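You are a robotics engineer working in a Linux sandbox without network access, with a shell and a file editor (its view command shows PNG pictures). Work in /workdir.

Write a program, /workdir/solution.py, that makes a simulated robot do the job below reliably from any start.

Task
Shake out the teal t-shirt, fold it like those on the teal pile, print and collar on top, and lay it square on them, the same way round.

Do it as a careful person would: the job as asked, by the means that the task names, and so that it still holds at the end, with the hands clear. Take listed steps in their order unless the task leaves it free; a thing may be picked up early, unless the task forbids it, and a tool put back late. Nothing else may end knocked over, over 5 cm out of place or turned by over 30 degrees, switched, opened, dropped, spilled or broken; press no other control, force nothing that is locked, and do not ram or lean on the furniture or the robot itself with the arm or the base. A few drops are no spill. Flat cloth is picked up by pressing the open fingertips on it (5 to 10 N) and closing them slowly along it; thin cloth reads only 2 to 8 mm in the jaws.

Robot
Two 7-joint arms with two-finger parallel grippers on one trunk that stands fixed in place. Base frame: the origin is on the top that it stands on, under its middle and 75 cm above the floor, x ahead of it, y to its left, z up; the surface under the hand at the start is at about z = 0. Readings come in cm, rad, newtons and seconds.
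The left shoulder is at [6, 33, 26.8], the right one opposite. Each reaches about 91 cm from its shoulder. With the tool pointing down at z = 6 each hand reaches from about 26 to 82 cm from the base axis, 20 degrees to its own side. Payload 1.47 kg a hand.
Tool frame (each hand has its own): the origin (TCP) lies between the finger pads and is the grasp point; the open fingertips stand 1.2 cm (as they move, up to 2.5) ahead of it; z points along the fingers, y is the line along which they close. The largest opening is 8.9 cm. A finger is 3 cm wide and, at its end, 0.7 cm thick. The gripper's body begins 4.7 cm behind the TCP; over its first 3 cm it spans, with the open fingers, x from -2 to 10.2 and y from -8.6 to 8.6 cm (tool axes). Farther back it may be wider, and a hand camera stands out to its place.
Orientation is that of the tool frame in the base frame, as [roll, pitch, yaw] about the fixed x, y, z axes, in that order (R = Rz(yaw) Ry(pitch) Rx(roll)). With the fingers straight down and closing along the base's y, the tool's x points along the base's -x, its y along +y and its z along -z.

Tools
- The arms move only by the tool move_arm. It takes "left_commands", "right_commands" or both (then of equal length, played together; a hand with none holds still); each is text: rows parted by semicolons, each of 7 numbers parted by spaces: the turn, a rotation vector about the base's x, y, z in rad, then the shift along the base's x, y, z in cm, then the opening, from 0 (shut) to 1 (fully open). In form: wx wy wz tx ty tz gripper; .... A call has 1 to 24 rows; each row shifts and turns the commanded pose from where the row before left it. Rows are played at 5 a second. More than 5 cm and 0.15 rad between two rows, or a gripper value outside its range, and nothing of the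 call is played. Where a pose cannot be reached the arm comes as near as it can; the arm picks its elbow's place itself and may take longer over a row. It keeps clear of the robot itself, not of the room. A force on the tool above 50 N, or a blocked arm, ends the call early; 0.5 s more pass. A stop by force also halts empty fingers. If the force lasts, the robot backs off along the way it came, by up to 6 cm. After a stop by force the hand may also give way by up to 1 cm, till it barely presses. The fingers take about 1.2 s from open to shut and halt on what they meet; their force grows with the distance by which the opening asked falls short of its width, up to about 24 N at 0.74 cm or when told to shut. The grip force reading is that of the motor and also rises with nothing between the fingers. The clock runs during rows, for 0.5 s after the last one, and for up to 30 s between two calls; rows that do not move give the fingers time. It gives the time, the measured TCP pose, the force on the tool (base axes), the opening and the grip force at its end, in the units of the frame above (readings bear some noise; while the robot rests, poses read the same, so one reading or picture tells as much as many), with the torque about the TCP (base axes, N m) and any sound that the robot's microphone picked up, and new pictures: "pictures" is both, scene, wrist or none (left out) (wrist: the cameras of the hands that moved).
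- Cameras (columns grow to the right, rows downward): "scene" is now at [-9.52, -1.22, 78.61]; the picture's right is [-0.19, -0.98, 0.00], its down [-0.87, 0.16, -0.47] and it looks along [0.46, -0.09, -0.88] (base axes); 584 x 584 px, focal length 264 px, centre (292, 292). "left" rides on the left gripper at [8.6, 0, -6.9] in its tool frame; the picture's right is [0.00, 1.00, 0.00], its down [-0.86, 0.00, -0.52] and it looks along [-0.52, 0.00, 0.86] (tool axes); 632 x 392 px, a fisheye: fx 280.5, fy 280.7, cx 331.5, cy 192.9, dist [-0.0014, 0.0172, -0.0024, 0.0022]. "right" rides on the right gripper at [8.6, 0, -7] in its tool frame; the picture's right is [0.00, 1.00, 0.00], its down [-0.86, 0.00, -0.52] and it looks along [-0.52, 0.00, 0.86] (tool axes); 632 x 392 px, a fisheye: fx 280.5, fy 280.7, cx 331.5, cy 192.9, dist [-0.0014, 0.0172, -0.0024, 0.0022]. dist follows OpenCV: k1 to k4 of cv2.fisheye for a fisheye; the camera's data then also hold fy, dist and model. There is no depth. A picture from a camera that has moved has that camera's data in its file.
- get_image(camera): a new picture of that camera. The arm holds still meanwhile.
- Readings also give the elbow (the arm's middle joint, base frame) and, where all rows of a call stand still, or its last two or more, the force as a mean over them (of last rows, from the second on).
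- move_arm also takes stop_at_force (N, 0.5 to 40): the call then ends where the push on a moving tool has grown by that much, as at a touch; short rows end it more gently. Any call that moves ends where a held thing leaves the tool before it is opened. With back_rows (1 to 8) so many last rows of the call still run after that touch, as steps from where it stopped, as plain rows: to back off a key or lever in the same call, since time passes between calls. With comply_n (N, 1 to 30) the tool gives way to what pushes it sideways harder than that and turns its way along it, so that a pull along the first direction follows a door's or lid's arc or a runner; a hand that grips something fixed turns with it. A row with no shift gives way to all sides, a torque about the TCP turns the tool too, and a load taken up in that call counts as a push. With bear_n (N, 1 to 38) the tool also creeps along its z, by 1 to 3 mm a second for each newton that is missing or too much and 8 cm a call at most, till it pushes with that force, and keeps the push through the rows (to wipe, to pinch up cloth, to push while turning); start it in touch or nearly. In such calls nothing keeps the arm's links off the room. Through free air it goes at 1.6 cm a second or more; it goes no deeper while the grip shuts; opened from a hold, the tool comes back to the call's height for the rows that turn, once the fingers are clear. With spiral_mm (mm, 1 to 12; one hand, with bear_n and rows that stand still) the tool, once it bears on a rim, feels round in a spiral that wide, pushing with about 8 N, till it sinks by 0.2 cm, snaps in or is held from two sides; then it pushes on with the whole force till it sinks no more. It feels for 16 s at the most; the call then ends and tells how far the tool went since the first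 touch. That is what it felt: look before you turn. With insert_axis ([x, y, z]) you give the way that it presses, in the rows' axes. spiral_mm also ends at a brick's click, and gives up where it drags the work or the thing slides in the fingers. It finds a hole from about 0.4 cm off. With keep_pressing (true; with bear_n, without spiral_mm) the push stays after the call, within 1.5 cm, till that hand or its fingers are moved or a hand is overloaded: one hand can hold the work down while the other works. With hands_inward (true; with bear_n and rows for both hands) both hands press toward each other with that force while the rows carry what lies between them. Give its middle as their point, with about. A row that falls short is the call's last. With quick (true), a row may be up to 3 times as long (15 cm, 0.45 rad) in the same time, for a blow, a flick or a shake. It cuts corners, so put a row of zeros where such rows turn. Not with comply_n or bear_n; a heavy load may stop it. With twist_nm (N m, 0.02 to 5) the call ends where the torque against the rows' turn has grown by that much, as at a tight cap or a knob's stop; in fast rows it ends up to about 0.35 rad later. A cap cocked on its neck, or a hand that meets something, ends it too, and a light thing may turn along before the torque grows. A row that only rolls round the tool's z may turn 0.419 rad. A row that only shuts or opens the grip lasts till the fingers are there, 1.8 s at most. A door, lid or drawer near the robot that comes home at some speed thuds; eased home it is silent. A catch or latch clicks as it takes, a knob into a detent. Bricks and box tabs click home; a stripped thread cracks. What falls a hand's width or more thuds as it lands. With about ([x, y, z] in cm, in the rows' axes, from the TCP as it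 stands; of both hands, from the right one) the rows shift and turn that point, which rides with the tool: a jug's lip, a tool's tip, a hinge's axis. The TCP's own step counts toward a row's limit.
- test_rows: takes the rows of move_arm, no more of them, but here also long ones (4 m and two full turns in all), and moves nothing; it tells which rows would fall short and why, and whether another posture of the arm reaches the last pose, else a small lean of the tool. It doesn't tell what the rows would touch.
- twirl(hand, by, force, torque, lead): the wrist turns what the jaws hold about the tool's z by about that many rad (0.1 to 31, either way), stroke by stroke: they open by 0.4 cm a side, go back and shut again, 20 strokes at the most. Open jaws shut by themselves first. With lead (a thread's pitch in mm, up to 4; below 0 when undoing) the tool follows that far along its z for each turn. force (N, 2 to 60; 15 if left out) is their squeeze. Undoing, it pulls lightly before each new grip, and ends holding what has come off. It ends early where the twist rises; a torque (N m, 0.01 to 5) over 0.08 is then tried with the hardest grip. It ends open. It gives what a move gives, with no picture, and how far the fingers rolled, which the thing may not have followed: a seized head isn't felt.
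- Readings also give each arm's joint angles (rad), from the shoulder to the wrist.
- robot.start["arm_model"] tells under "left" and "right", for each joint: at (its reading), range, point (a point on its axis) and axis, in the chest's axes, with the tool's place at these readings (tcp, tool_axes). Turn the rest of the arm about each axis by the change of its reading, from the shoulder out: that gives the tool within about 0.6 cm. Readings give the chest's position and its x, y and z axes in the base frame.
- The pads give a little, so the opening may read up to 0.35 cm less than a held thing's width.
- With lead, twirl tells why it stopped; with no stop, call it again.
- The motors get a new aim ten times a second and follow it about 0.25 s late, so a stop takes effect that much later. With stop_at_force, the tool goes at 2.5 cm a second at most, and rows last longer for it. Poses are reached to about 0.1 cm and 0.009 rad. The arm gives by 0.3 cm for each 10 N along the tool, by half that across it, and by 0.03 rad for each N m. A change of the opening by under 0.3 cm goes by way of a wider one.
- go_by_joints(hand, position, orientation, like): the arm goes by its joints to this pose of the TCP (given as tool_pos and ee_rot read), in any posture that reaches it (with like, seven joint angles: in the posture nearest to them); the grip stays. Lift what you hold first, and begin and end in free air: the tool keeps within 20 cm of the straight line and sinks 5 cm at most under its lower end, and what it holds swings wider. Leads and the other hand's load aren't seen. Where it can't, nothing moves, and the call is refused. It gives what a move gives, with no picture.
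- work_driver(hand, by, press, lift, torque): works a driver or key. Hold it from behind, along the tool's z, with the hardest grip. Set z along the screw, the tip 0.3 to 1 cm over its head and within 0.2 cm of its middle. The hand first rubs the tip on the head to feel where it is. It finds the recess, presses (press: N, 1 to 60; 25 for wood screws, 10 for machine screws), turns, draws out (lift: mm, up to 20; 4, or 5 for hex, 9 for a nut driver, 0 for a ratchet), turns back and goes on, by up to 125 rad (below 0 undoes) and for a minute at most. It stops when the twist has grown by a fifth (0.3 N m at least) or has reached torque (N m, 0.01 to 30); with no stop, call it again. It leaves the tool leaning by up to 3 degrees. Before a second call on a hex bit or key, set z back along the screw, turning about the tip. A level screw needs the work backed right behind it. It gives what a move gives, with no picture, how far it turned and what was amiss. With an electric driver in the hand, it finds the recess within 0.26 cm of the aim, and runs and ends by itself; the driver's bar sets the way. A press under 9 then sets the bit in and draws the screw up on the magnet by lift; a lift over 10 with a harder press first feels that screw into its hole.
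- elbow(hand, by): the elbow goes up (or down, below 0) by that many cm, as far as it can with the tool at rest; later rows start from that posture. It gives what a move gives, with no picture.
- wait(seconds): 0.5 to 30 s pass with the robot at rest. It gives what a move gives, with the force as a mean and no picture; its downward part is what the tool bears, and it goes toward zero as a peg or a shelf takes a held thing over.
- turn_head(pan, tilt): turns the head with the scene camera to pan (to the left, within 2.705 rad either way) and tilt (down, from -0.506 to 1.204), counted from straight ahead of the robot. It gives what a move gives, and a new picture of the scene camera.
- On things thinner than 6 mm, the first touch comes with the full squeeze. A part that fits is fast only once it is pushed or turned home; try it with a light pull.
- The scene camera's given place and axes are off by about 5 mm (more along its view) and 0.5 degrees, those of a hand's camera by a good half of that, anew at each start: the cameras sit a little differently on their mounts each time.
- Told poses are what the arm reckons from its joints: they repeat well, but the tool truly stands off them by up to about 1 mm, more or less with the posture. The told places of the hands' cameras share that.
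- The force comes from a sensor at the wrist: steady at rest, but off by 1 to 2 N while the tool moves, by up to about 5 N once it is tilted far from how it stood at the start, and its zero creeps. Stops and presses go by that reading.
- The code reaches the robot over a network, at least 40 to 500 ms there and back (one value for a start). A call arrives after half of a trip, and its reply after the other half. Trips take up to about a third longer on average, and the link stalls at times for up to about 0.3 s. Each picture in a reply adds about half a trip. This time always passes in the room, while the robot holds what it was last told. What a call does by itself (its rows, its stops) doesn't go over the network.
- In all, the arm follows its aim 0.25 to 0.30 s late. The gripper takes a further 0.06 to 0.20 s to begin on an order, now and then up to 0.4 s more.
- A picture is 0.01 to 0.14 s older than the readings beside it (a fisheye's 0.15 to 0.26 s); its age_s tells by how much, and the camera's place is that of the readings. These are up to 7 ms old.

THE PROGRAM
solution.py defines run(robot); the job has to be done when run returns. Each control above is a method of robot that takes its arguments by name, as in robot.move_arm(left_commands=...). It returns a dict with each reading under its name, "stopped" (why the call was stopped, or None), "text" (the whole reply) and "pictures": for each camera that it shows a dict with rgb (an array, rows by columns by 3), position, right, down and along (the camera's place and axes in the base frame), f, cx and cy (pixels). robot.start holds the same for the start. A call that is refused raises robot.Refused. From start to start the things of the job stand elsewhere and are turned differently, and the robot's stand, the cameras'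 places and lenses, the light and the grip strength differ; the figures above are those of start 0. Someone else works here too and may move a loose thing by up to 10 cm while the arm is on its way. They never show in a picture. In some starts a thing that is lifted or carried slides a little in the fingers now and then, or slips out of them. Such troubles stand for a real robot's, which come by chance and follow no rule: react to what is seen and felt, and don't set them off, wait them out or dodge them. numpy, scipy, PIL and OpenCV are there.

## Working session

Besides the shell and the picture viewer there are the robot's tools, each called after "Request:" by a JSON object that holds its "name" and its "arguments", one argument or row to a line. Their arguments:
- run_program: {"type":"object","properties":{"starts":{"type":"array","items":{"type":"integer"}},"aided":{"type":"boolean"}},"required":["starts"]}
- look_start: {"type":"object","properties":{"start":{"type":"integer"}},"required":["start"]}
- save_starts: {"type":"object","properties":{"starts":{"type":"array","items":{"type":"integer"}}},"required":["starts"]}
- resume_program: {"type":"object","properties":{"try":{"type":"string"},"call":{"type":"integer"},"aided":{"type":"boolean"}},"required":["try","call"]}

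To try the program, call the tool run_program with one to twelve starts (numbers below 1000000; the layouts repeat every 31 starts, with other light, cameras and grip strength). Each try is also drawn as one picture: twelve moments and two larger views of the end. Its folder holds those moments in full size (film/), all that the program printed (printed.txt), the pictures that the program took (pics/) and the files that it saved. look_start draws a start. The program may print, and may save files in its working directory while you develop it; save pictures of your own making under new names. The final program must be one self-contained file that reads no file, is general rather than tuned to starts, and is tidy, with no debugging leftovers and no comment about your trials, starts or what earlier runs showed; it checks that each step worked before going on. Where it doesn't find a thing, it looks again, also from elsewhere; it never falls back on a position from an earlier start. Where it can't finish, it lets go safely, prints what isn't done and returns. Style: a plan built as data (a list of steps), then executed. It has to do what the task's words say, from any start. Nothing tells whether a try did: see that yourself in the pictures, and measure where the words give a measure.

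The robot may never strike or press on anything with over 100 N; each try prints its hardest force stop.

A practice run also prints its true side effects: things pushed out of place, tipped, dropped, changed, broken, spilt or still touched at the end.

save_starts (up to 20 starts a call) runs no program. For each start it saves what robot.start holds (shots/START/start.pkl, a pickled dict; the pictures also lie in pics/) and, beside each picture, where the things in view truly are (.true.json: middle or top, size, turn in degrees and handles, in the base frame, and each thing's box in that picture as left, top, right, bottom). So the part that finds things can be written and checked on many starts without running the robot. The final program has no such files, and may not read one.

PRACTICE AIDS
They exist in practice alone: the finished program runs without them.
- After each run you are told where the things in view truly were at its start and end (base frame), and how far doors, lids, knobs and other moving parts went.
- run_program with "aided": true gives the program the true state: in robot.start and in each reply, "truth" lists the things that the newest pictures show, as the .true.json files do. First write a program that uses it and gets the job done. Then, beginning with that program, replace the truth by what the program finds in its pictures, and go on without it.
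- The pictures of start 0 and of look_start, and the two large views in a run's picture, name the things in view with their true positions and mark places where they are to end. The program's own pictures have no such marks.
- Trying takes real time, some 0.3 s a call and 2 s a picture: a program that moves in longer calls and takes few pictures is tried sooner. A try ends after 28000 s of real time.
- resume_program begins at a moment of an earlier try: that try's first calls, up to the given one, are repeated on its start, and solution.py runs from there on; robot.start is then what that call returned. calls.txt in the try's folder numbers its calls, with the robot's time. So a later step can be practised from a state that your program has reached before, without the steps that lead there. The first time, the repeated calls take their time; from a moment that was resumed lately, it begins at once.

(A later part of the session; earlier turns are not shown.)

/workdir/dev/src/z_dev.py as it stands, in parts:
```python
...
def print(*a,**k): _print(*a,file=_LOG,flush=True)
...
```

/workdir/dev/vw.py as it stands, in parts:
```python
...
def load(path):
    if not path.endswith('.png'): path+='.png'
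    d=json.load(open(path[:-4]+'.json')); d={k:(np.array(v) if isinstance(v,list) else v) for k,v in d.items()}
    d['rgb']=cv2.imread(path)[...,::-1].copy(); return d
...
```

View /workdir/view/v.jpg

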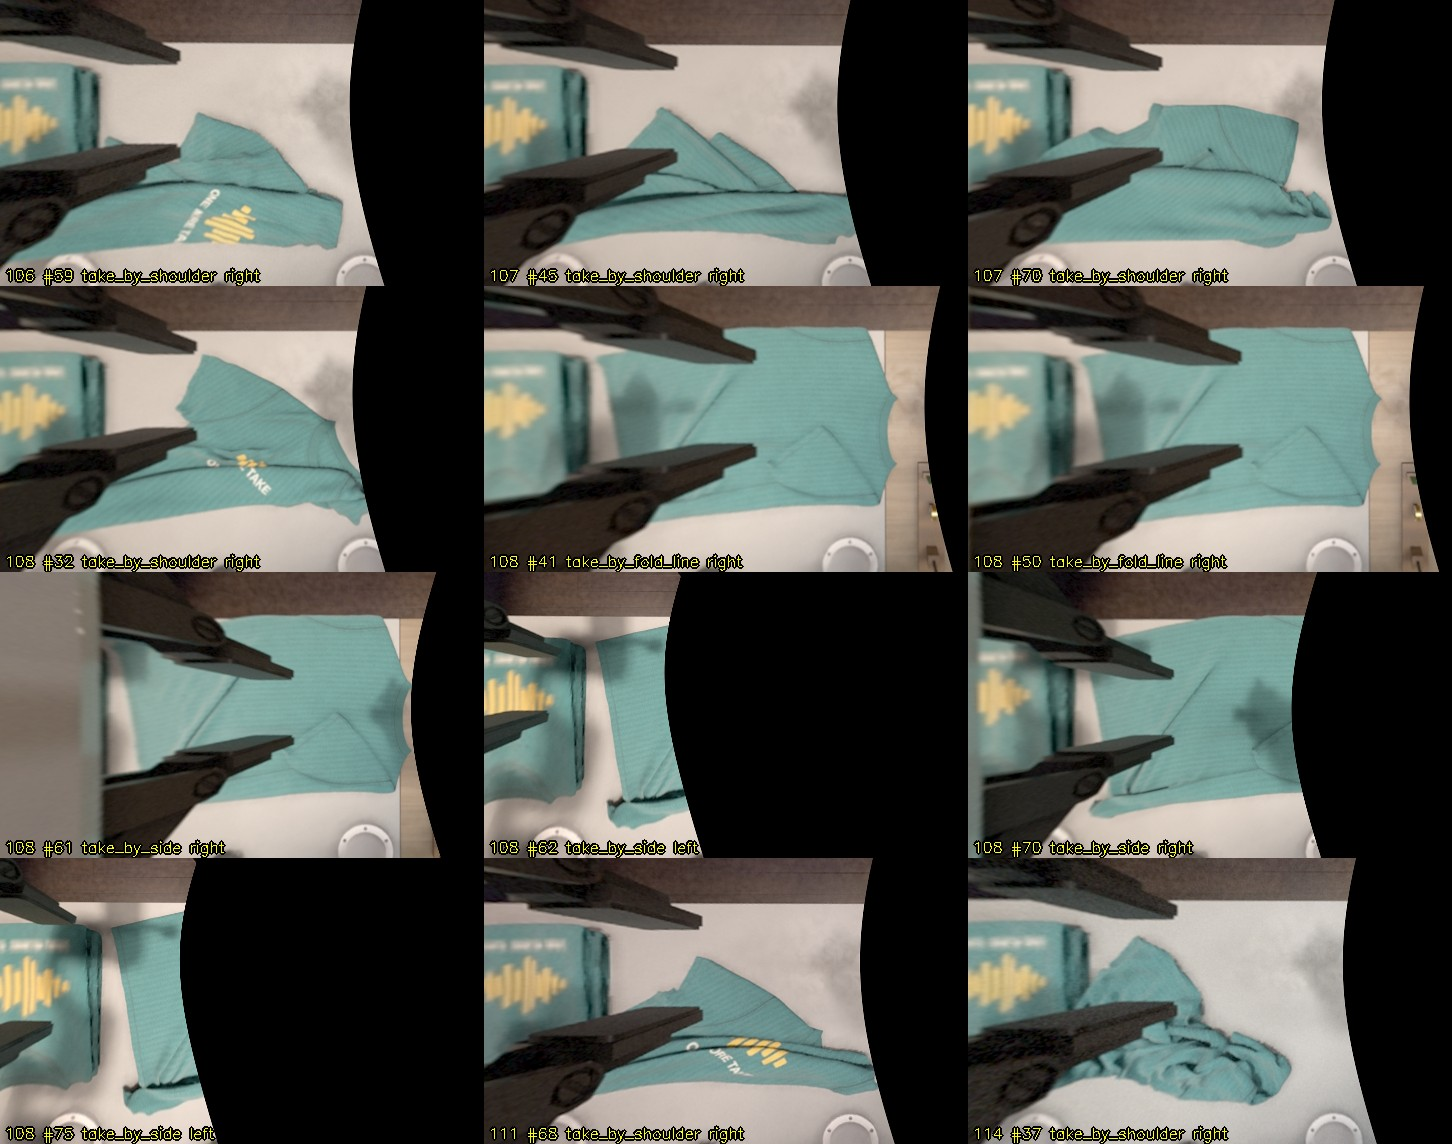

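```bash
cd /workdir/runs; grep -v '^   ' 023_start105/log.txt | sed -n '11,20p' | cut -c1-200; echo; grep -v '^   ' 023_start111/log.txt | sed -n '38,56p' | cut -c1-200; echo; grep -v '^   ' 023_start108/log.txt | sed -n '60,70p' | cut -c1-200; cd ../dev; python3 - <<'P'
from vw import *
G={}; exec(open('src/a_base.py').read()+open('src/b_find.py').read(),G)
F=sorted(glob.glob('/workdir/runs/023_start108/pics/*_scene.png'))
for f in F[-3:]:
    try: print(f,G['spot_pile'](load(f)).middle)
    except Exception as e: print(e)
import re
X=[]
for d in glob.glob('/workdir/runs/02[012]_start*'):
    for l in open(d+'/log.txt'):
        m=re.match(r'#\d+ \[.*?\] (\S+) pinch: l\[(.*?)\] .*? r\[(.*?)\]',l)
        if m and m[1]=='take_by_side': X.append(np.array((m[2]+' '+m[3]).split(),float))
X=np.array(X); print(X.min(0),X.max(0), np.linalg.norm(X[:,:2]-X[:,3:5],axis=1).round())
P
```

```text
#8 take_by_side look right
#9 [18.4/243] take_by_side pinch: l[30.9 15.4  2.7] w0.44 F[-2.2  0.  10.6] e[ 8 31 56] q7 -1.0 r[ 43.5 -24.    2.7] w0.52 F[ 0.2 -0.6  7.9] e[ 15 -32  55] q7 1.8 
#10 [23.0/393] shake_out : l[67.8 17.2 51.7] w0.40 F[ 0.3 -1.3 -0.5] e[13 31 56] q7 -1.2 r[ 67.8 -38.7  51.6] w0.48 F[ 0.2  1.  -0.9] e[ 11 -34  56] q7 1.4 
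#11 [25.6/461] shake_out : l[68.  17.2 40.9] w0.40 F[ 0.  -1.2  2.4] e[12 31 56] q7 -1.0 r[ 68.  -38.6  40.8] w0.48 F[-0.2 -0.1  0.5] e[ 10 -33  56] q7 1.3 
#12 [27.1/507] ? : l[68.  17.2 39.1] w4.00 F[ 0.3 -0.5  0.4] e[13 31 56] q7 -1.0 r[ 68.  -38.6  40. ] w0.48 F[ 0.4  0.1 -1.7] e[ 11 -33  56] q7 1.3 
Could not spread it: induced.
#13 [28.1/530] take_by_diagonal : l[68.  17.2 40. ] w4.00 F[ 0.8 -0.5  0.3] e[12 31 56] q7 -1.0 r[ 68.  -38.6  40. ] w0.48 F[ 0.2  0.4 -1.7] e[ 11 -33  56] q7 1.3 
#14 [30.6/581] take_by_diagonal : l[45.9 39.2 34. ] w8.88 F[ 0.5  0.1 -0.4] e[ 3 34 56] q7 -1.5 r[ 68.  -38.6  40. ] w0.48 F[ 0.3  0.6 -1.5] e[ 11 -33  56] q7 1.3 
#15 [32.9/680] take_by_diagonal : l[45.9 39.3 34. ] w8.88 F[ 0.2  0.3 -0.4] e[ 4 34 56] q7 -1.5 r[ 54.7 -33.9  48.5] w0.00 F[0.1 1.7 2.4] e[  5 -32  57] q7 1.5 STOP stopped in row 7 (right hand): the 
Could not take it by opposite corners: the cloth has slipped out of the right hand.

#33 [73.0/1567] take_by_diagonal : l[46.8  6.6  3.1] w0.88 F[ 0.8 -0.2  6.6] e[21 27 52] q7 -1.3 r[ 46.  -64.8  34. ] w8.88 F[ 0.5 -0.4  0. ] e[ 13 -37  55] q7 0.7 
#34 [76.8/1697] take_by_diagonal : l[44.5 -5.5 62.4] w0.84 F[ 0.1  0.4 -1.8] e[ 6 31 56] q7 -0.9 r[ 46.  -64.8  34. ] w8.88 F[ 0.5 -0.5 -0.2] e[ 13 -37  55] q7 0.7 
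#35 [81.3/1829] take_by_diagonal : l[43.9 13.  40.2] w0.80 F[-0.1  0.3 -0.7] e[ 2 33 56] q7 -1.1 r[ 46.  -64.8  34. ] w8.88 F[ 0.2 -0.5 -0.2] e[ 13 -37  55] q7 0.7 
#36 [85.0/1926] take_by_diagonal : l[43.9 13.  40.2] w0.80 F[-0.2  0.3 -0.4] e[ 2 33 56] q7 -1.1 r[ 44.  -20.2  28. ] w6.88 F[ 0.1  0.1 -0.3] e[  3 -32  56] q7 1.8 
#37 take_by_diagonal look right
#38 [87.4/1993] take_by_diagonal : l[43.9 13.  40.2] w0.80 F[ 0.   0.1 -1. ] e[ 2 33 56] q7 -1.1 r[43.4 -8.4  3.5] w6.92 F[ 0.3 -0.5  2.3] e[ 18 -28  53] q7 2.2 
#39 [90.7/2113] take_by_diagonal pinch: l[43.9 13.  40.2] w0.80 F[ 0.1  0.1 -0.7] e[ 2 33 56] q7 -1.1 r[43.5 -8.4  3.6] w1.28 F[1.9 0.6 6.9] e[ 18 -28  54] q7 2.2 
#40 [95.1/2280] lay_open : l[67.6 20.9 52.1] w0.72 F[ -0.2 -32.5  -0.8] e[12 32 56] q7 -1.3 r[ 68.  -38.8  51.8] w1.12 F[ 0.5 32.  -0.7] e[ 12 -34  56] q7 1.3 
Could not lay it open: the left hand fell short of its aim.
#41 [96.6/2326] take_by_diagonal : l[68.5 27.3 51.8] w4.04 F[ 0.  -0.1  0. ] e[12 32 56] q7 -1.3 r[ 67.8 -42.   51.6] w1.08 F[ 0.5 -0.2 -1.8] e[ 12 -34  56] q7 1.3 
Could not take it by opposite corners: the left hand fell short of its aim.
#42 [97.4/2341] take_by_diagonal : l[68.  24.2 52. ] w4.04 F[0.6 0.3 0.1] e[12 32 56] q7 -1.3 r[ 67.8 -42.   51.6] w1.08 F[ 0.6 -0.4 -2.4] e[ 12 -34  56] q7 1.3 
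#43 [100.9/2391] take_by_diagonal : l[46.  35.1 33.9] w8.84 F[ 0.  -0.1  0.1] e[ 3 34 56] q7 -1.4 r[ 67.8 -42.   51.6] w1.08 F[ 0.2 -0.3 -2.1] e[ 12 -34  56] q7 1.3 
#44 [104.5/2458] take_by_diagonal : l[46.  35.1 33.9] w8.84 F[-0.2  0.   0.1] e[ 3 34 56] q7 -1.4 r[46.  -4.2 71.1] w1.04 F[ 0.4 -0.4 -2.1] e[  2 -31  56] q7 2.0 
#45 [108.8/2535] take_by_diagonal : l[46.  35.1 33.9] w8.84 F[-0.4 -0.3  0.1] e[ 3 34 56] q7 -1.4 r[ 43.9 -21.   40.1] w1.00 F[ 0.3 -0.3 -1.2] e[ -1 -32  56] q7 1.8 
#46 [111.5/2569] take_by_diagonal : l[44.  12.1 28.1] w6.84 F[-0.2 -0.2  0.3] e[ 6 32 57] q7 -1.1 r[ 43.9 -21.   40.1] w1.00 F[ 0.5 -0.6 -1.1] e[ -1 -32  56] q7 1.8 
#47 take_by_diagonal look left
#48 [113.6/2595] take_by_diagonal : l[47.  11.9 35.9] w6.84 F[0.3 0.2 0.1] e[ 9 31 56] q7 -1.1 r[ 43.9 -21.   40.1] w1.00 F[ 0.5 -0.4 -0.9] e[ -1 -32  56] q7 1.8 
#49 take_by_diagonal look left

#55 [108.9/2494] take_by_fold_line : l[43.  16.6 30. ] w4.01 F[-0.1  0.1  0. ] e[ 3 31 56] q7 -1.3 r[ 47.  -27.4  40.9] w4.01 F[ 0.2 -0.4  0.3] e[  6 -32  57] q7 1.7 
#56 take_by_fold_line look right
#57 [110.5/2498] take_by_fold_line : l[43.  16.6 30. ] w4.01 F[-0.3  0.5  0. ] e[ 3 31 56] q7 -1.3 r[ 43.  -35.4  37.1] w4.01 F[ 0.4 -0.5  0.3] e[  1 -32  56] q7 1.5 
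Could not take it by its far fold line: the print is not on top.
#58 survey look scene
#59 [112.8/2502] take_by_side go_by_joints: l[50.  21.6 20. ] w4.01 F[-0.2  0.1 -0.2] e[16 31 55] q7 -1.4 r[ 43.1 -35.4  37.1] w4.01 F[0.2 0.1 0.2] e[  1 -32  56] q7 1.5 
#60 [114.1/2504] take_by_side go_by_joints: l[50.  21.6 20. ] w4.01 F[-0.4 -0.2 -0.3] e[16 31 55] q7 -1.4 r[ 39.  -30.4  23.9] w4.01 F[ 0.4 -0.1  0.2] e[ -3 -29  55] q7 1.5 
#61 take_by_side look right
neck [26.9  8.1]
#62 take_by_side look left
#63 [117.3/2515] take_by_side : l[39.5 57.3  5.7] w7.34 F[-0.2  0.6  0. ] e[14 37 55] q7 -1.4 r[34.6 -4.8  5.7] w4.01 F[-0.6 -2.  -1.3] e[ 14 -30  55] q7 2.7 STOP stopped in row 11 (left hand): the fo
/workdir/runs/023_start108/pics/066_scene.png [ 40.25 -26.42]
/workdir/runs/023_start108/pics/076_scene.png [ 35.75 -26.42]
/workdir/runs/023_start108/pics/093_scene.png [ 40.25 -12.92]
[ 29.6   8.7   2.7  38.1 -31.    2.7] [ 37.1  17.8   2.8  49.9 -22.4   2.8] [41. 41. 41. 42. 41. 41. 42. 42. 42. 42. 41. 41. 41. 42. 41. 42. 41. 41. 41. 41. 42. 42. 41. 42. 41. 42. 41. 42. 41. 41. 42. 41. 42. 41. 41. 41.]
```

```bash
cd /workdir/dev; ls; wc -l src/*; cat src/a_base.py src/b_find.py
```

```text
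cloth
e1.py
e10.py
e11.py
e12.py
e13.py
e14.py
e15.py
e16.py
e17.py
e18.py
e2.py
e3.py
e4.py
e5.py
e6.py
e7.py
e8.py
e9.py
fake.py
fake2.py
fake3.py
head.py
kin.py
lib.py
mk.sh
mk2.sh
p1.py
sheet0.py
src
src_013
src_021
src_022
t.py
toy.py
v1.py
v2.py
v3.py
v4.py
v5.py
v6.py
v7.py
vis.py
vw.py
  154 src/a_base.py
  199 src/b_find.py
  160 src/c_arms.py
  372 src/d_steps.py
   63 src/z_dev.py
  948 total
"""Shake out the teal t-shirt, fold it and lay it on the teal pile.

The shirt is shaken out by one side and spread print up, then lifted by its far fold line and laid
down to and fro, which folds both sides under. The strip is lifted across its middle, which halves
it, and is laid on the pile collar first. Lengths are in cm, angles in degrees.
"""
import math
from contextlib import suppress
from typing import Callable, NamedTuple

import cv2
import numpy as np
from scipy.ndimage import gaussian_filter1d
from scipy.spatial.transform import Rotation

HANDS = ("left", "right")
SIDE = {"left": 1, "right": -1}
SHOULDERS = {"left": np.array([6.0, 33.0]), "right": np.array([6.0, -33.0])}
TABLE_EDGE = 60


class Trouble(Exception):
    """A step did not work; the message tells what was seen or felt."""


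# ---------------------------------------------------------------- plane geometry

def unit(v):
    return np.asarray(v, float) / np.linalg.norm(v)


def perp(v):
    return np.array([-v[1], v[0]])


def heading(v):
    return math.degrees(math.atan2(v[1], v[0]))


def way(angle):
    return np.array([math.cos(math.radians(angle)), math.sin(math.radians(angle))])


def nearest_angle(angle, to, period=180):
    return to + (angle - to + period / 2) % period - period / 2


def distance(a, b):
    return np.linalg.norm(np.subtract(a, b), axis=-1)


def fit_line(points):
    """A point and the direction of the line through most of the points."""
    for _ in range(4):
        middle = points.mean(0)
        along = np.linalg.svd(points - middle, full_matrices=False)[2][0]
        miss = np.abs((points - middle) @ perp(along))
        points = points[miss <= max(0.25, 2 * np.median(miss))]
    return points.mean(0), along


# ---------------------------------------------------------------- pictures

MAP_FRONT, MAP_LEFT, MAP_SCALE = 66, 66, 6
MAP_SHAPE = (66 * MAP_SCALE, 156 * MAP_SCALE)
SPACING = 0.25      # between the points of an outline
CLOTH_Z = 0.4       # height at which the edge of cloth on the table is seen
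TEAL = 0.06         # least excess of green over red in the cloth's colour


def to_table(cells):
    return np.array([MAP_FRONT, MAP_LEFT]) - (np.asarray(cells, float)[..., ::-1] + 0.5) / MAP_SCALE


def to_cells(points):
    return ((np.array([MAP_FRONT, MAP_LEFT]) - points) * MAP_SCALE - 0.5)[..., ::-1]


def project(picture, points):
    offset = points - np.asarray(picture["position"])
    x, y, z = (offset @ np.asarray(picture[axis]) for axis in ("right", "down", "along"))
    if picture.get("model") == "fisheye":
        radius = np.hypot(x, y) + 1e-9
        angle = np.arctan2(radius, z)
        scale = angle * np.polyval([*picture["dist"][::-1], 1], angle ** 2) / radius
    else:
        scale = 1 / np.maximum(z, 1e-3)
    return (picture["cx"] + picture["f"] * x * scale,
            picture["cy"] + picture.get("fy", picture["f"]) * y * scale)


def top_view(picture, z):
    """The picture redrawn as a map of the level plane at height z."""
    cells = np.indices(MAP_SHAPE)[::-1].transpose(1, 2, 0)
    columns, rows = project(picture, np.dstack([to_table(cells), np.full(MAP_SHAPE, z)]))
    view = cv2.remap(picture["rgb"], columns.astype(np.float32), rows.astype(np.float32), cv2.INTER_CUBIC)
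    return cv2.GaussianBlur(view.astype(np.float32), (0, 0), 0.8)


def excess(view, more, less):
    return (view[..., more] - view[..., less]) / (view[..., more] + view[..., less] + 12)


def square(size):
    return np.ones((round(size * MAP_SCALE) | 1,) * 2, np.uint8)


def filled(polygon):
    return cv2.fillPoly(np.zeros(MAP_SHAPE, np.uint8), [np.round(to_cells(polygon)).astype(np.int32)], 1)


def teal_mask(view):
    return cv2.morphologyEx((excess(view, 1, 0) > TEAL).astype(np.uint8), cv2.MORPH_OPEN, square(0.5))


def outlines(mask, least_area=150):
    """Evenly spaced, anticlockwise outlines of the mask's patches, the largest first."""
    found = []
    contours = cv2.findContours(mask, cv2.RETR_EXTERNAL, cv2.CHAIN_APPROX_NONE)[0]
    for contour in sorted(contours, key=cv2.contourArea, reverse=True):
        if cv2.contourArea(contour) < least_area * MAP_SCALE ** 2:
            break
        points = gaussian_filter1d(to_table(contour[:, 0]), 1.2, axis=0, mode="wrap")
        if cv2.contourArea(points.astype(np.float32), oriented=True) < 0:
            points = points[::-1]
        points = np.vstack([points, points[:1]])
        run_length = np.r_[0, np.cumsum(distance(points[1:], points[:-1]))]
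        even = np.arange(0, run_length[-1], SPACING)
        found.append(np.stack([np.interp(even, run_length, points[:, k]) for k in (0, 1)], 1))
    return found


def normals(outline):
    along = np.roll(outline, -6, 0) - np.roll(outline, 6, 0)
    return np.stack([along[:, 1], -along[:, 0]], 1) / (np.linalg.norm(along, axis=1, keepdims=True) + 1e-9)


def sharp_turns(outline, span, least):
    """Indices where the outline, seen over span points to each side, has a peak of convex turning."""
    before, after = outline - np.roll(outline, span, 0), np.roll(outline, -span, 0) - outline
    turn = np.degrees(np.arctan2(before[:, 0] * after[:, 1] - before[:, 1] * after[:, 0], (before * after).sum(1)))
    peak = np.max([np.roll(turn, k) for k in range(2 - span, span - 1)], 0)
    return np.flatnonzero((turn > least) & (turn == peak))


def shows_print(picture, outline, z=CLOTH_Z):
    """Whether a large patch of the yellow print lies inside the outline."""
    view, hull = top_view(picture, z), cv2.convexHull(outline.astype(np.float32))[:, 0]
    inside = cv2.erode(filled(hull), square(3)) > 0
    cloth = np.median(view[inside & (excess(view, 1, 0) > TEAL)], axis=0)
    yellow = inside & (view[..., 0] > 1.6 * cloth[0]) & (view[..., 1] > cloth[1]) & (excess(view, 1, 2) > 0.2)
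    return bool(outlines(cv2.dilate(yellow.astype(np.uint8), square(1.1)), 25))


# ---------------------------------------------------------------- the pile

FOLDED_WIDTH, FOLDED_LENGTH, PILE_TOP = 26.6, 34.4, 3.9


class Pile(NamedTuple):
    fold: np.ndarray    # middle of the edge opposite the collar
    along: np.ndarray   # direction from the collar to that edge

    @property
    def middle(self):
        return self.fold - self.along * FOLDED_LENGTH / 2

    def corners(self, margin=0.0):
        along, across = self.along * (FOLDED_LENGTH / 2 + margin), perp(self.along) * (FOLDED_WIDTH / 2 + margin)
        return self.middle + np.array([along + across, across - along, -along - across, along - across])

    def hides(self, picture):
        """The part of the table's map that the pile covers in this picture."""
        camera, corners = np.asarray(picture["position"]), self.corners(2.0)
        top = camera[:2] + (corners - camera[:2]) * camera[2] / (camera[2] - PILE_TOP)
        return filled(cv2.convexHull(np.vstack([corners, top]).astype(np.float32))[:, 0])


def spot_pile(picture):
    """Where the pile roughly is: a teal rectangle of a folded shirt's size with the print on it."""
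    view = top_view(picture, PILE_TOP)
    teal = cv2.morphologyEx(teal_mask(view), cv2.MORPH_CLOSE, square(2.5)).astype(np.float32)
    yellow = teal * (excess(view, 0, 2) > 0.2)

    def mean(layer, width, length):
        return cv2.blur(layer, (round(width * MAP_SCALE), round(length * MAP_SCALE)), borderType=cv2.BORDER_CONSTANT)

    inside, with_rim = mean(teal, FOLDED_WIDTH, FOLDED_LENGTH), mean(teal, FOLDED_WIDTH + 8, FOLDED_LENGTH + 8)
    score = 2 * inside - 1.4 * with_rim + mean(yellow, 20, 24)
    cell = np.unravel_index(np.argmax(score), MAP_SHAPE)
    if inside[cell] < 0.6:
        raise Trouble("no teal pile in view")
    return Pile(to_table(cell[::-1]) + (FOLDED_LENGTH / 2, 0), np.array([1.0, 0.0]))


def measure_pile(picture):
    """The pile's exact place and turn, from a picture taken above it."""
    rough = spot_pile(picture)
    edge = np.vstack(outlines(teal_mask(top_view(picture, PILE_TOP)) & filled(rough.corners(5.0)), 50))
    facing, (s, t) = normals(edge), (edge - rough.fold).T
    front = edge[(facing[:, 0] > 0.9) & (np.abs(s) < 4) & (np.abs(t) < FOLDED_WIDTH / 2 - 2)]
    if len(front) * SPACING < 12:
        raise Trouble("the pile's folded edge does not show")
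    point, across = fit_line(front)
    directions, middles = [-perp(across * np.sign(across[1]))], []
    for side in (-1, 1):
        flank = edge[(side * facing[:, 1] > 0.9) & (np.abs(s + 14) < 11) & (np.abs(side * t - FOLDED_WIDTH / 2) < 4)]
        if len(flank) * SPACING > 10:
            on_flank, along = fit_line(flank)
            directions.append(along * np.sign(along[0]))
            middles.append(on_flank - side * perp(directions[-1]) * FOLDED_WIDTH / 2)
    if not middles:
        raise Trouble("the pile's sides do not show")
    middle, along = np.mean(middles, 0), unit(np.sum(directions, 0))
    return Pile(middle + along * ((point - middle) @ along), along)


# ---------------------------------------------------------------- the shirt

NECK_WIDTH, NECK_DIP, SEAM_SLOPE, SHIRT_LENGTH = 14.8, 1.7, 22, 68


class Neck(NamedTuple):
    outline: np.ndarray
    tips: dict          # index of a collar tip in the outline, by the way (-1, 1) in which its seam runs on

    @property
    def middle(self):
        return self.outline[list(self.tips.values())].mean(0)

    def shoulder(self, side, along):
        """The point so far along a shoulder seam, and the direction that leads into the cloth."""
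        def seam(length):
            return self.outline[(self.tips[side] + side * round(length / SPACING)) % len(self.outline)]
        return seam(along), side * perp(unit(seam(along + 1) - seam(max(along - 5, 1))))


def shirt_outline(picture, pile):
    mask = teal_mask(top_view(picture, CLOTH_Z)) & (1 - pile.hides(picture))
    mask[:round((MAP_FRONT - TABLE_EDGE - 1.5) * MAP_SCALE)] = 0
    found = outlines(mask, 80)
    if not found:
        raise Trouble("no teal t-shirt in view")
    return found[0]


def find_neck(outline):
    """The shallow hollow between two tips from which the shoulder seams slope away."""
    count, tips, found = len(outline), sharp_turns(outline, 8, 22), []
    for first, second in ((i, j) for i in tips for j in tips if 11 <= (j - i) % count * SPACING <= 19.5):
        hollow = outline[(first + np.arange((second - first) % count + 1)) % count] - outline[first]
        width, across = np.linalg.norm(hollow[-1]), unit(hollow[-1])
        wanted = NECK_DIP * (1 - np.abs(2 * hollow @ across / width - 1) ** 2.5)
        misfit = ((width - NECK_WIDTH) / 1.5) ** 2 + np.mean((hollow @ perp(across) - wanted) ** 2) / 0.25
        for tip, side in ((first, -1), (second, 1)):
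            seam = outline[(tip + side * np.arange(4, 28)) % count] - outline[tip]
            slope = np.degrees(np.arctan2(seam @ perp(across), side * seam @ across))
            misfit += min(np.mean((slope - SEAM_SLOPE) ** 2) / 15 ** 2, 4)
        found.append((misfit, first, second))
    if not found or min(found)[0] > 10:
        raise Trouble("the collar does not show")
    return Neck(outline, {-1: min(found)[1], 1: min(found)[2]})


def square_corners(outline):
    """Right-angled corners with straight sides, each with the direction that leads into the cloth."""
    found = []
    for index in sharp_turns(outline, 10, 45):
        sides, bend = [], 0
        for side in (-1, 1):
            points = outline[(index + side * np.arange(4, 28)) % len(outline)]
            middle, along = fit_line(points)
            sides.append(along * np.sign(along @ (middle - outline[index])))
            bend = max(bend, np.abs((points - middle) @ perp(along)).max())
        if abs(sides[0] @ sides[1]) < 0.3 and bend < 0.6:
            found.append((outline[index], unit(sides[0] + sides[1])))
    return found


def find_hem(outline, neck):
    """The far end of the straight edge well to the left of the collar, and its direction away from the robot."""
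    edge = outline[(normals(outline)[:, 1] > 0.9) & (outline[:, 1] > neck.middle[1] + SHIRT_LENGTH - 10)]
    if len(edge) * SPACING < 20:
        raise Trouble("the hem does not lie straight")
    point, across = fit_line(edge)
    across = across * np.sign(across[0])
    beside_hem = outline[np.abs((outline - point) @ perp(across)) < 6]
    return point + across * np.percentile((beside_hem - point) @ across, 95), across


def find_hem_corner(outline, neck):
    """The hem's far corner, or where the hem leaves the table, and the direction that leads into the cloth."""
    corners = [corner for corner in square_corners(outline) if distance(corner[0], neck.middle) > 40]
    if outline[outline[:, 1] > neck.middle[1] + SHIRT_LENGTH - 10, 0].max(initial=0) > TABLE_EDGE - 1:
        end, across = find_hem(outline, neck)
        corners.append((end, -unit(across + perp(across))))
    if not corners:
        raise Trouble("no corner of the hem shows")
    return max(corners, key=lambda corner: corner[0].sum())


def find_end(outline, outward):
    """The cloth's outermost point in a direction, and the direction that leads from there into the cloth."""
    index = np.argmax(outline @ outward)
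    around = np.take(normals(outline), index + np.arange(-16, 17), axis=0, mode="wrap")
    return outline[index], -unit(around.sum(0))


def still_there(picture, outline, spot):
    """Whether the stretch of the outline near the spot is the edge of flat or raised cloth in this picture, too."""
    near = np.argsort(distance(outline, spot))[:round(16 / SPACING)]
    cells = [np.round(to_cells(outline[near] + side * 1.3 * normals(outline)[near])).astype(int) for side in (-1, 1)]
    for z in (CLOTH_Z, 1.5, 2.6):
        view = top_view(picture, z)
        inner, outer = (view[tuple(np.clip(c[:, ::-1], 0, np.subtract(MAP_SHAPE, 1)).T)] for c in cells)
        cloth_outside = excess(outer, 1, 0) > TEAL
        table_inside = (excess(inner, 1, 0) < TEAL / 2) & (inner.sum(1) > 0.6 * np.percentile(outer.sum(1), 80))
        if np.mean(cloth_outside | table_inside) < 0.35:
            return True
    return False


class Strip(NamedTuple):
    """The shirt with both sides folded under."""
    outline: np.ndarray
    collar: np.ndarray      # between the collar's tips
    along: np.ndarray       # from the collar to the hem
    length: float

    def edges(self, station):
        """The points of the far and of the near edge so far below the collar."""
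        s, t = (self.outline - self.collar) @ self.along, (self.outline - self.collar) @ perp(self.along)
        level, base = t[np.abs(s - station) < 1.5], self.collar + self.along * station
        if not (level < 0).any() or not (level > 0).any():
            raise Trouble("the shirt is not one straight strip")
        return tuple(base + perp(self.along) * np.median(level[side * level > 0]) for side in (-1, 1))


def find_strip(outline):
    middle, along = outline.mean(0), np.linalg.svd(outline - outline.mean(0), full_matrices=False)[2][0]
    along = along * np.sign(along[1])
    for _ in range(2):
        s, t = (outline - middle) @ along, (outline - middle) @ perp(along)
        stations = np.arange(s.min() + 8, s.max() - 4, 2.0)
        centres = [(level.min() + level.max()) / 2 for level in (t[np.abs(s - station) < 1] for station in stations)]
        slope, offset = np.polyfit(stations, centres, 1)
        middle, along = middle + perp(along) * offset, unit(along + perp(along) * slope)
    s, t = (outline - middle) @ along, (outline - middle) @ perp(along)
    collar = np.mean([outline[side * t > 3][np.argmin(s[side * t > 3])] for side in (-1, 1)], 0)
    hem = np.median(s[s > s.max() - 3])
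    return Strip(outline, collar, along, hem - (collar - middle) @ along)
```

```bash
cd /workdir/dev; cat src/c_arms.py
```

```text
# ---------------------------------------------------------------- the arms

FINGERS_DOWN = Rotation.from_matrix([[-1, 0, 0], [0, 1, 0], [0, 0, -1]])
FINGERTIP = 2.5                     # how far the shut fingertips stand ahead of the TCP
ONE_LAYER, TWO_LAYERS = 0.12, 0.52  # least openings that the jaws read on a pinch of so much cloth


class Pose(NamedTuple):
    """An aim for a hand: its TCP, its yaw, how far the fingers lean toward x and y, and the opening."""
    x: float
    y: float
    z: float
    yaw: float = 90.0
    lean_x: float = 0.0
    lean_y: float = 0.0
    grip: float = 0.0

    @property
    def place(self):
        return np.array(self[:3])

    @property
    def turn(self):
        lean = Rotation.from_rotvec(np.radians([self.lean_y, -self.lean_x, 0]))
        return lean * Rotation.from_euler("z", self.yaw, degrees=True) * FINGERS_DOWN

    def but(self, **changes):
        return self._replace(**changes)

    def shifted(self, x=0.0, y=0.0, z=0.0):
        return self._replace(x=self.x + x, y=self.y + y, z=self.z + z)

    def by_fingertips(self):
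        """The aim that puts the fingertips where this one puts the TCP."""
        return self.shifted(*self.turn.apply([0, 0, -FINGERTIP]))


def bearing(hand, pose):
    return heading(pose.place[:2] - SHOULDERS[hand])


class Arms:
    def __init__(self, robot):
        self.robot, self.reading, self.carriers = robot, robot.start, set()
        self.aim = {hand: Pose(*self.place(hand), heading(self.turn(hand).apply([-1, 0, 0])), grip=1.0) for hand in HANDS}

    def place(self, hand):
        return np.array(self.reading[hand + "_tool_pos"], float)

    def turn(self, hand):
        return Rotation.from_euler("xyz", self.reading[hand + "_ee_rot"])

    def look(self, camera):
        return self.robot.get_image(camera=camera)["pictures"][camera]

    def carrier_first(self):
        return HANDS[::-1] if "right" in self.carriers else HANDS

    def check_hold(self):
        """Notes which hands have lost the cloth that they should carry."""
        empty = {hand for hand in self.carriers if self.reading[hand + "_width"] < ONE_LAYER}
        self.carriers -= empty
        if empty:
            raise Trouble(f"the cloth has slipped out of the {' and the '.join(sorted(empty))} hand")

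    def rows(self, hand, path):
        """The rows that lead from where the hand is along the path."""
        places = [self.place(hand), *(pose.place for pose in path)]
        turns = [self.turn(hand), *(pose.turn for pose in path)]
        return [np.r_[(turns[k + 1] * turns[k].inv()).as_rotvec(), places[k + 1] - places[k], pose.grip]
                for k, pose in enumerate(path)]

    def send(self, paths, **options):
        rows = {hand: self.rows(hand, path) for hand, path in paths.items()}
        limit = 3 if options.get("quick") else 1
        parts = math.ceil(max(max(np.linalg.norm(r[0][:3]) / 0.147, np.linalg.norm(r[0][3:6]) / 4.9) / limit
                              for r in rows.values()) + 1e-9)
        for hand, (first, *rest) in rows.items():
            steps = [np.r_[first[:6] / parts, first[6]]] * parts + rest
            options[hand + "_commands"] = "; ".join(" ".join(f"{v:.4f}" for v in row) for row in steps)
        self.reading = self.robot.move_arm(**options)
        for hand, path in paths.items():
            self.aim[hand] = min(path, key=lambda pose: distance(pose.place, self.place(hand))) \
                if self.reading["stopped"] else path[-1]

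    def play(self, paths, **options):
        """Follows equally long paths, and goes on once after a stop that left no load on the hands."""
        resumed = False
        while count := len(next(iter(paths.values()))):
            size = math.ceil(count / math.ceil(count / 22))
            self.send({hand: path[:size] for hand, path in paths.items()}, **options)
            self.check_hold()
            if stop := self.reading["stopped"]:
                if resumed or "blocked" in stop or any(np.linalg.norm(self.reading[h + "_force"]) > 12 for h in paths):
                    raise Trouble(stop)
                resumed, size = True, min(path.index(self.aim[hand]) for hand, path in paths.items())
            else:
                for hand in paths:
                    if distance(self.place(hand), self.aim[hand].place) > 3:
                        raise Trouble(f"the {hand} hand fell short of its aim")
            paths = {hand: path[size:] for hand, path in paths.items()}

    def go(self, *waypoints, step=4.5):
        """Moves straight from waypoint to waypoint; each is a pose for the left hand, the right one, or both."""
        hands = [hand for hand in HANDS if any(hand in waypoint for waypoint in waypoints)]
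        now, paths = {hand: np.array(self.aim[hand]) for hand in hands}, {hand: [] for hand in hands}
        for waypoint in waypoints:
            goal = {hand: np.array(waypoint.get(hand, now[hand])) for hand in hands}
            count = max(1, *(math.ceil(max(distance(goal[h][:3], now[h][:3]) / step,
                                           distance(goal[h][3:6], now[h][3:6]) / 7.2)) for h in hands))
            for hand in hands:
                paths[hand] += [Pose(*row) for row in np.linspace(now[hand], goal[hand], count + 1)[1:]]
            now = goal
        self.play(paths)

    def swing(self, poses):
        """Goes by the joints, elbow up and with the wrist wound so that the later turns stay in its range."""
        waiting = list(poses)
        for _ in range(2 * len(poses)):
            hand = waiting.pop(0)
            pose = poses[hand]
            shoulder, wrist = -SIDE[hand] * np.radians(bearing(hand, pose) + np.array([0, 180 - pose.yaw]))
            like = [float(shoulder), -0.3, 0, 2.1, 0, 1.3, float(wrist)]
            try:
                self.reading = self.robot.go_by_joints(hand=hand, position=pose.place.tolist(), like=like,
                                                       orientation=pose.turn.as_euler("xyz").tolist())
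                self.aim[hand] = pose.but(grip=self.aim[hand].grip)
            except self.robot.Refused:
                waiting.append(hand)
            if not waiting:
                return
        raise Trouble(f"the {waiting[0]} hand cannot get above the shirt")

    def keep_elbows_up(self):
        """Raises an elbow that has sagged backward or outward, where the room is."""
        for hand in HANDS:
            x, y, z = self.reading[hand + "_elbow"]
            if z < 55 and (x < -3 or abs(y) > 50):
                with suppress(self.robot.Refused):
                    self.reading = self.robot.elbow(hand=hand, by=min(56.5 - z, 12))

    def pinch(self, hands, force, least_width):
        """Presses the open fingertips on the cloth and shuts them along it."""
        self.send({hand: [self.aim[hand]] * 3 + [self.aim[hand].but(grip=0.0)] for hand in hands}, bear_n=force)
        for hand in hands:
            self.aim[hand] = Pose(*self.place(hand), *self.aim[hand][3:6])
        if min(self.reading[hand + "_width"] for hand in hands) < least_width:
            raise Trouble("the fingers caught too little cloth")
        self.carriers |= set(hands)

    def let_go(self, grip=0.45, hands=HANDS):
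        self.carriers -= set(hands)
        self.go({hand: self.aim[hand].but(grip=max(grip, self.aim[hand].grip)) for hand in hands})

    def rise(self, hands=HANDS):
        """Lets go and takes the hands up from the table."""
        self.let_go(hands=hands)
        self.go({hand: self.aim[hand].but(z=max(self.aim[hand].z, 14)) for hand in hands})
```

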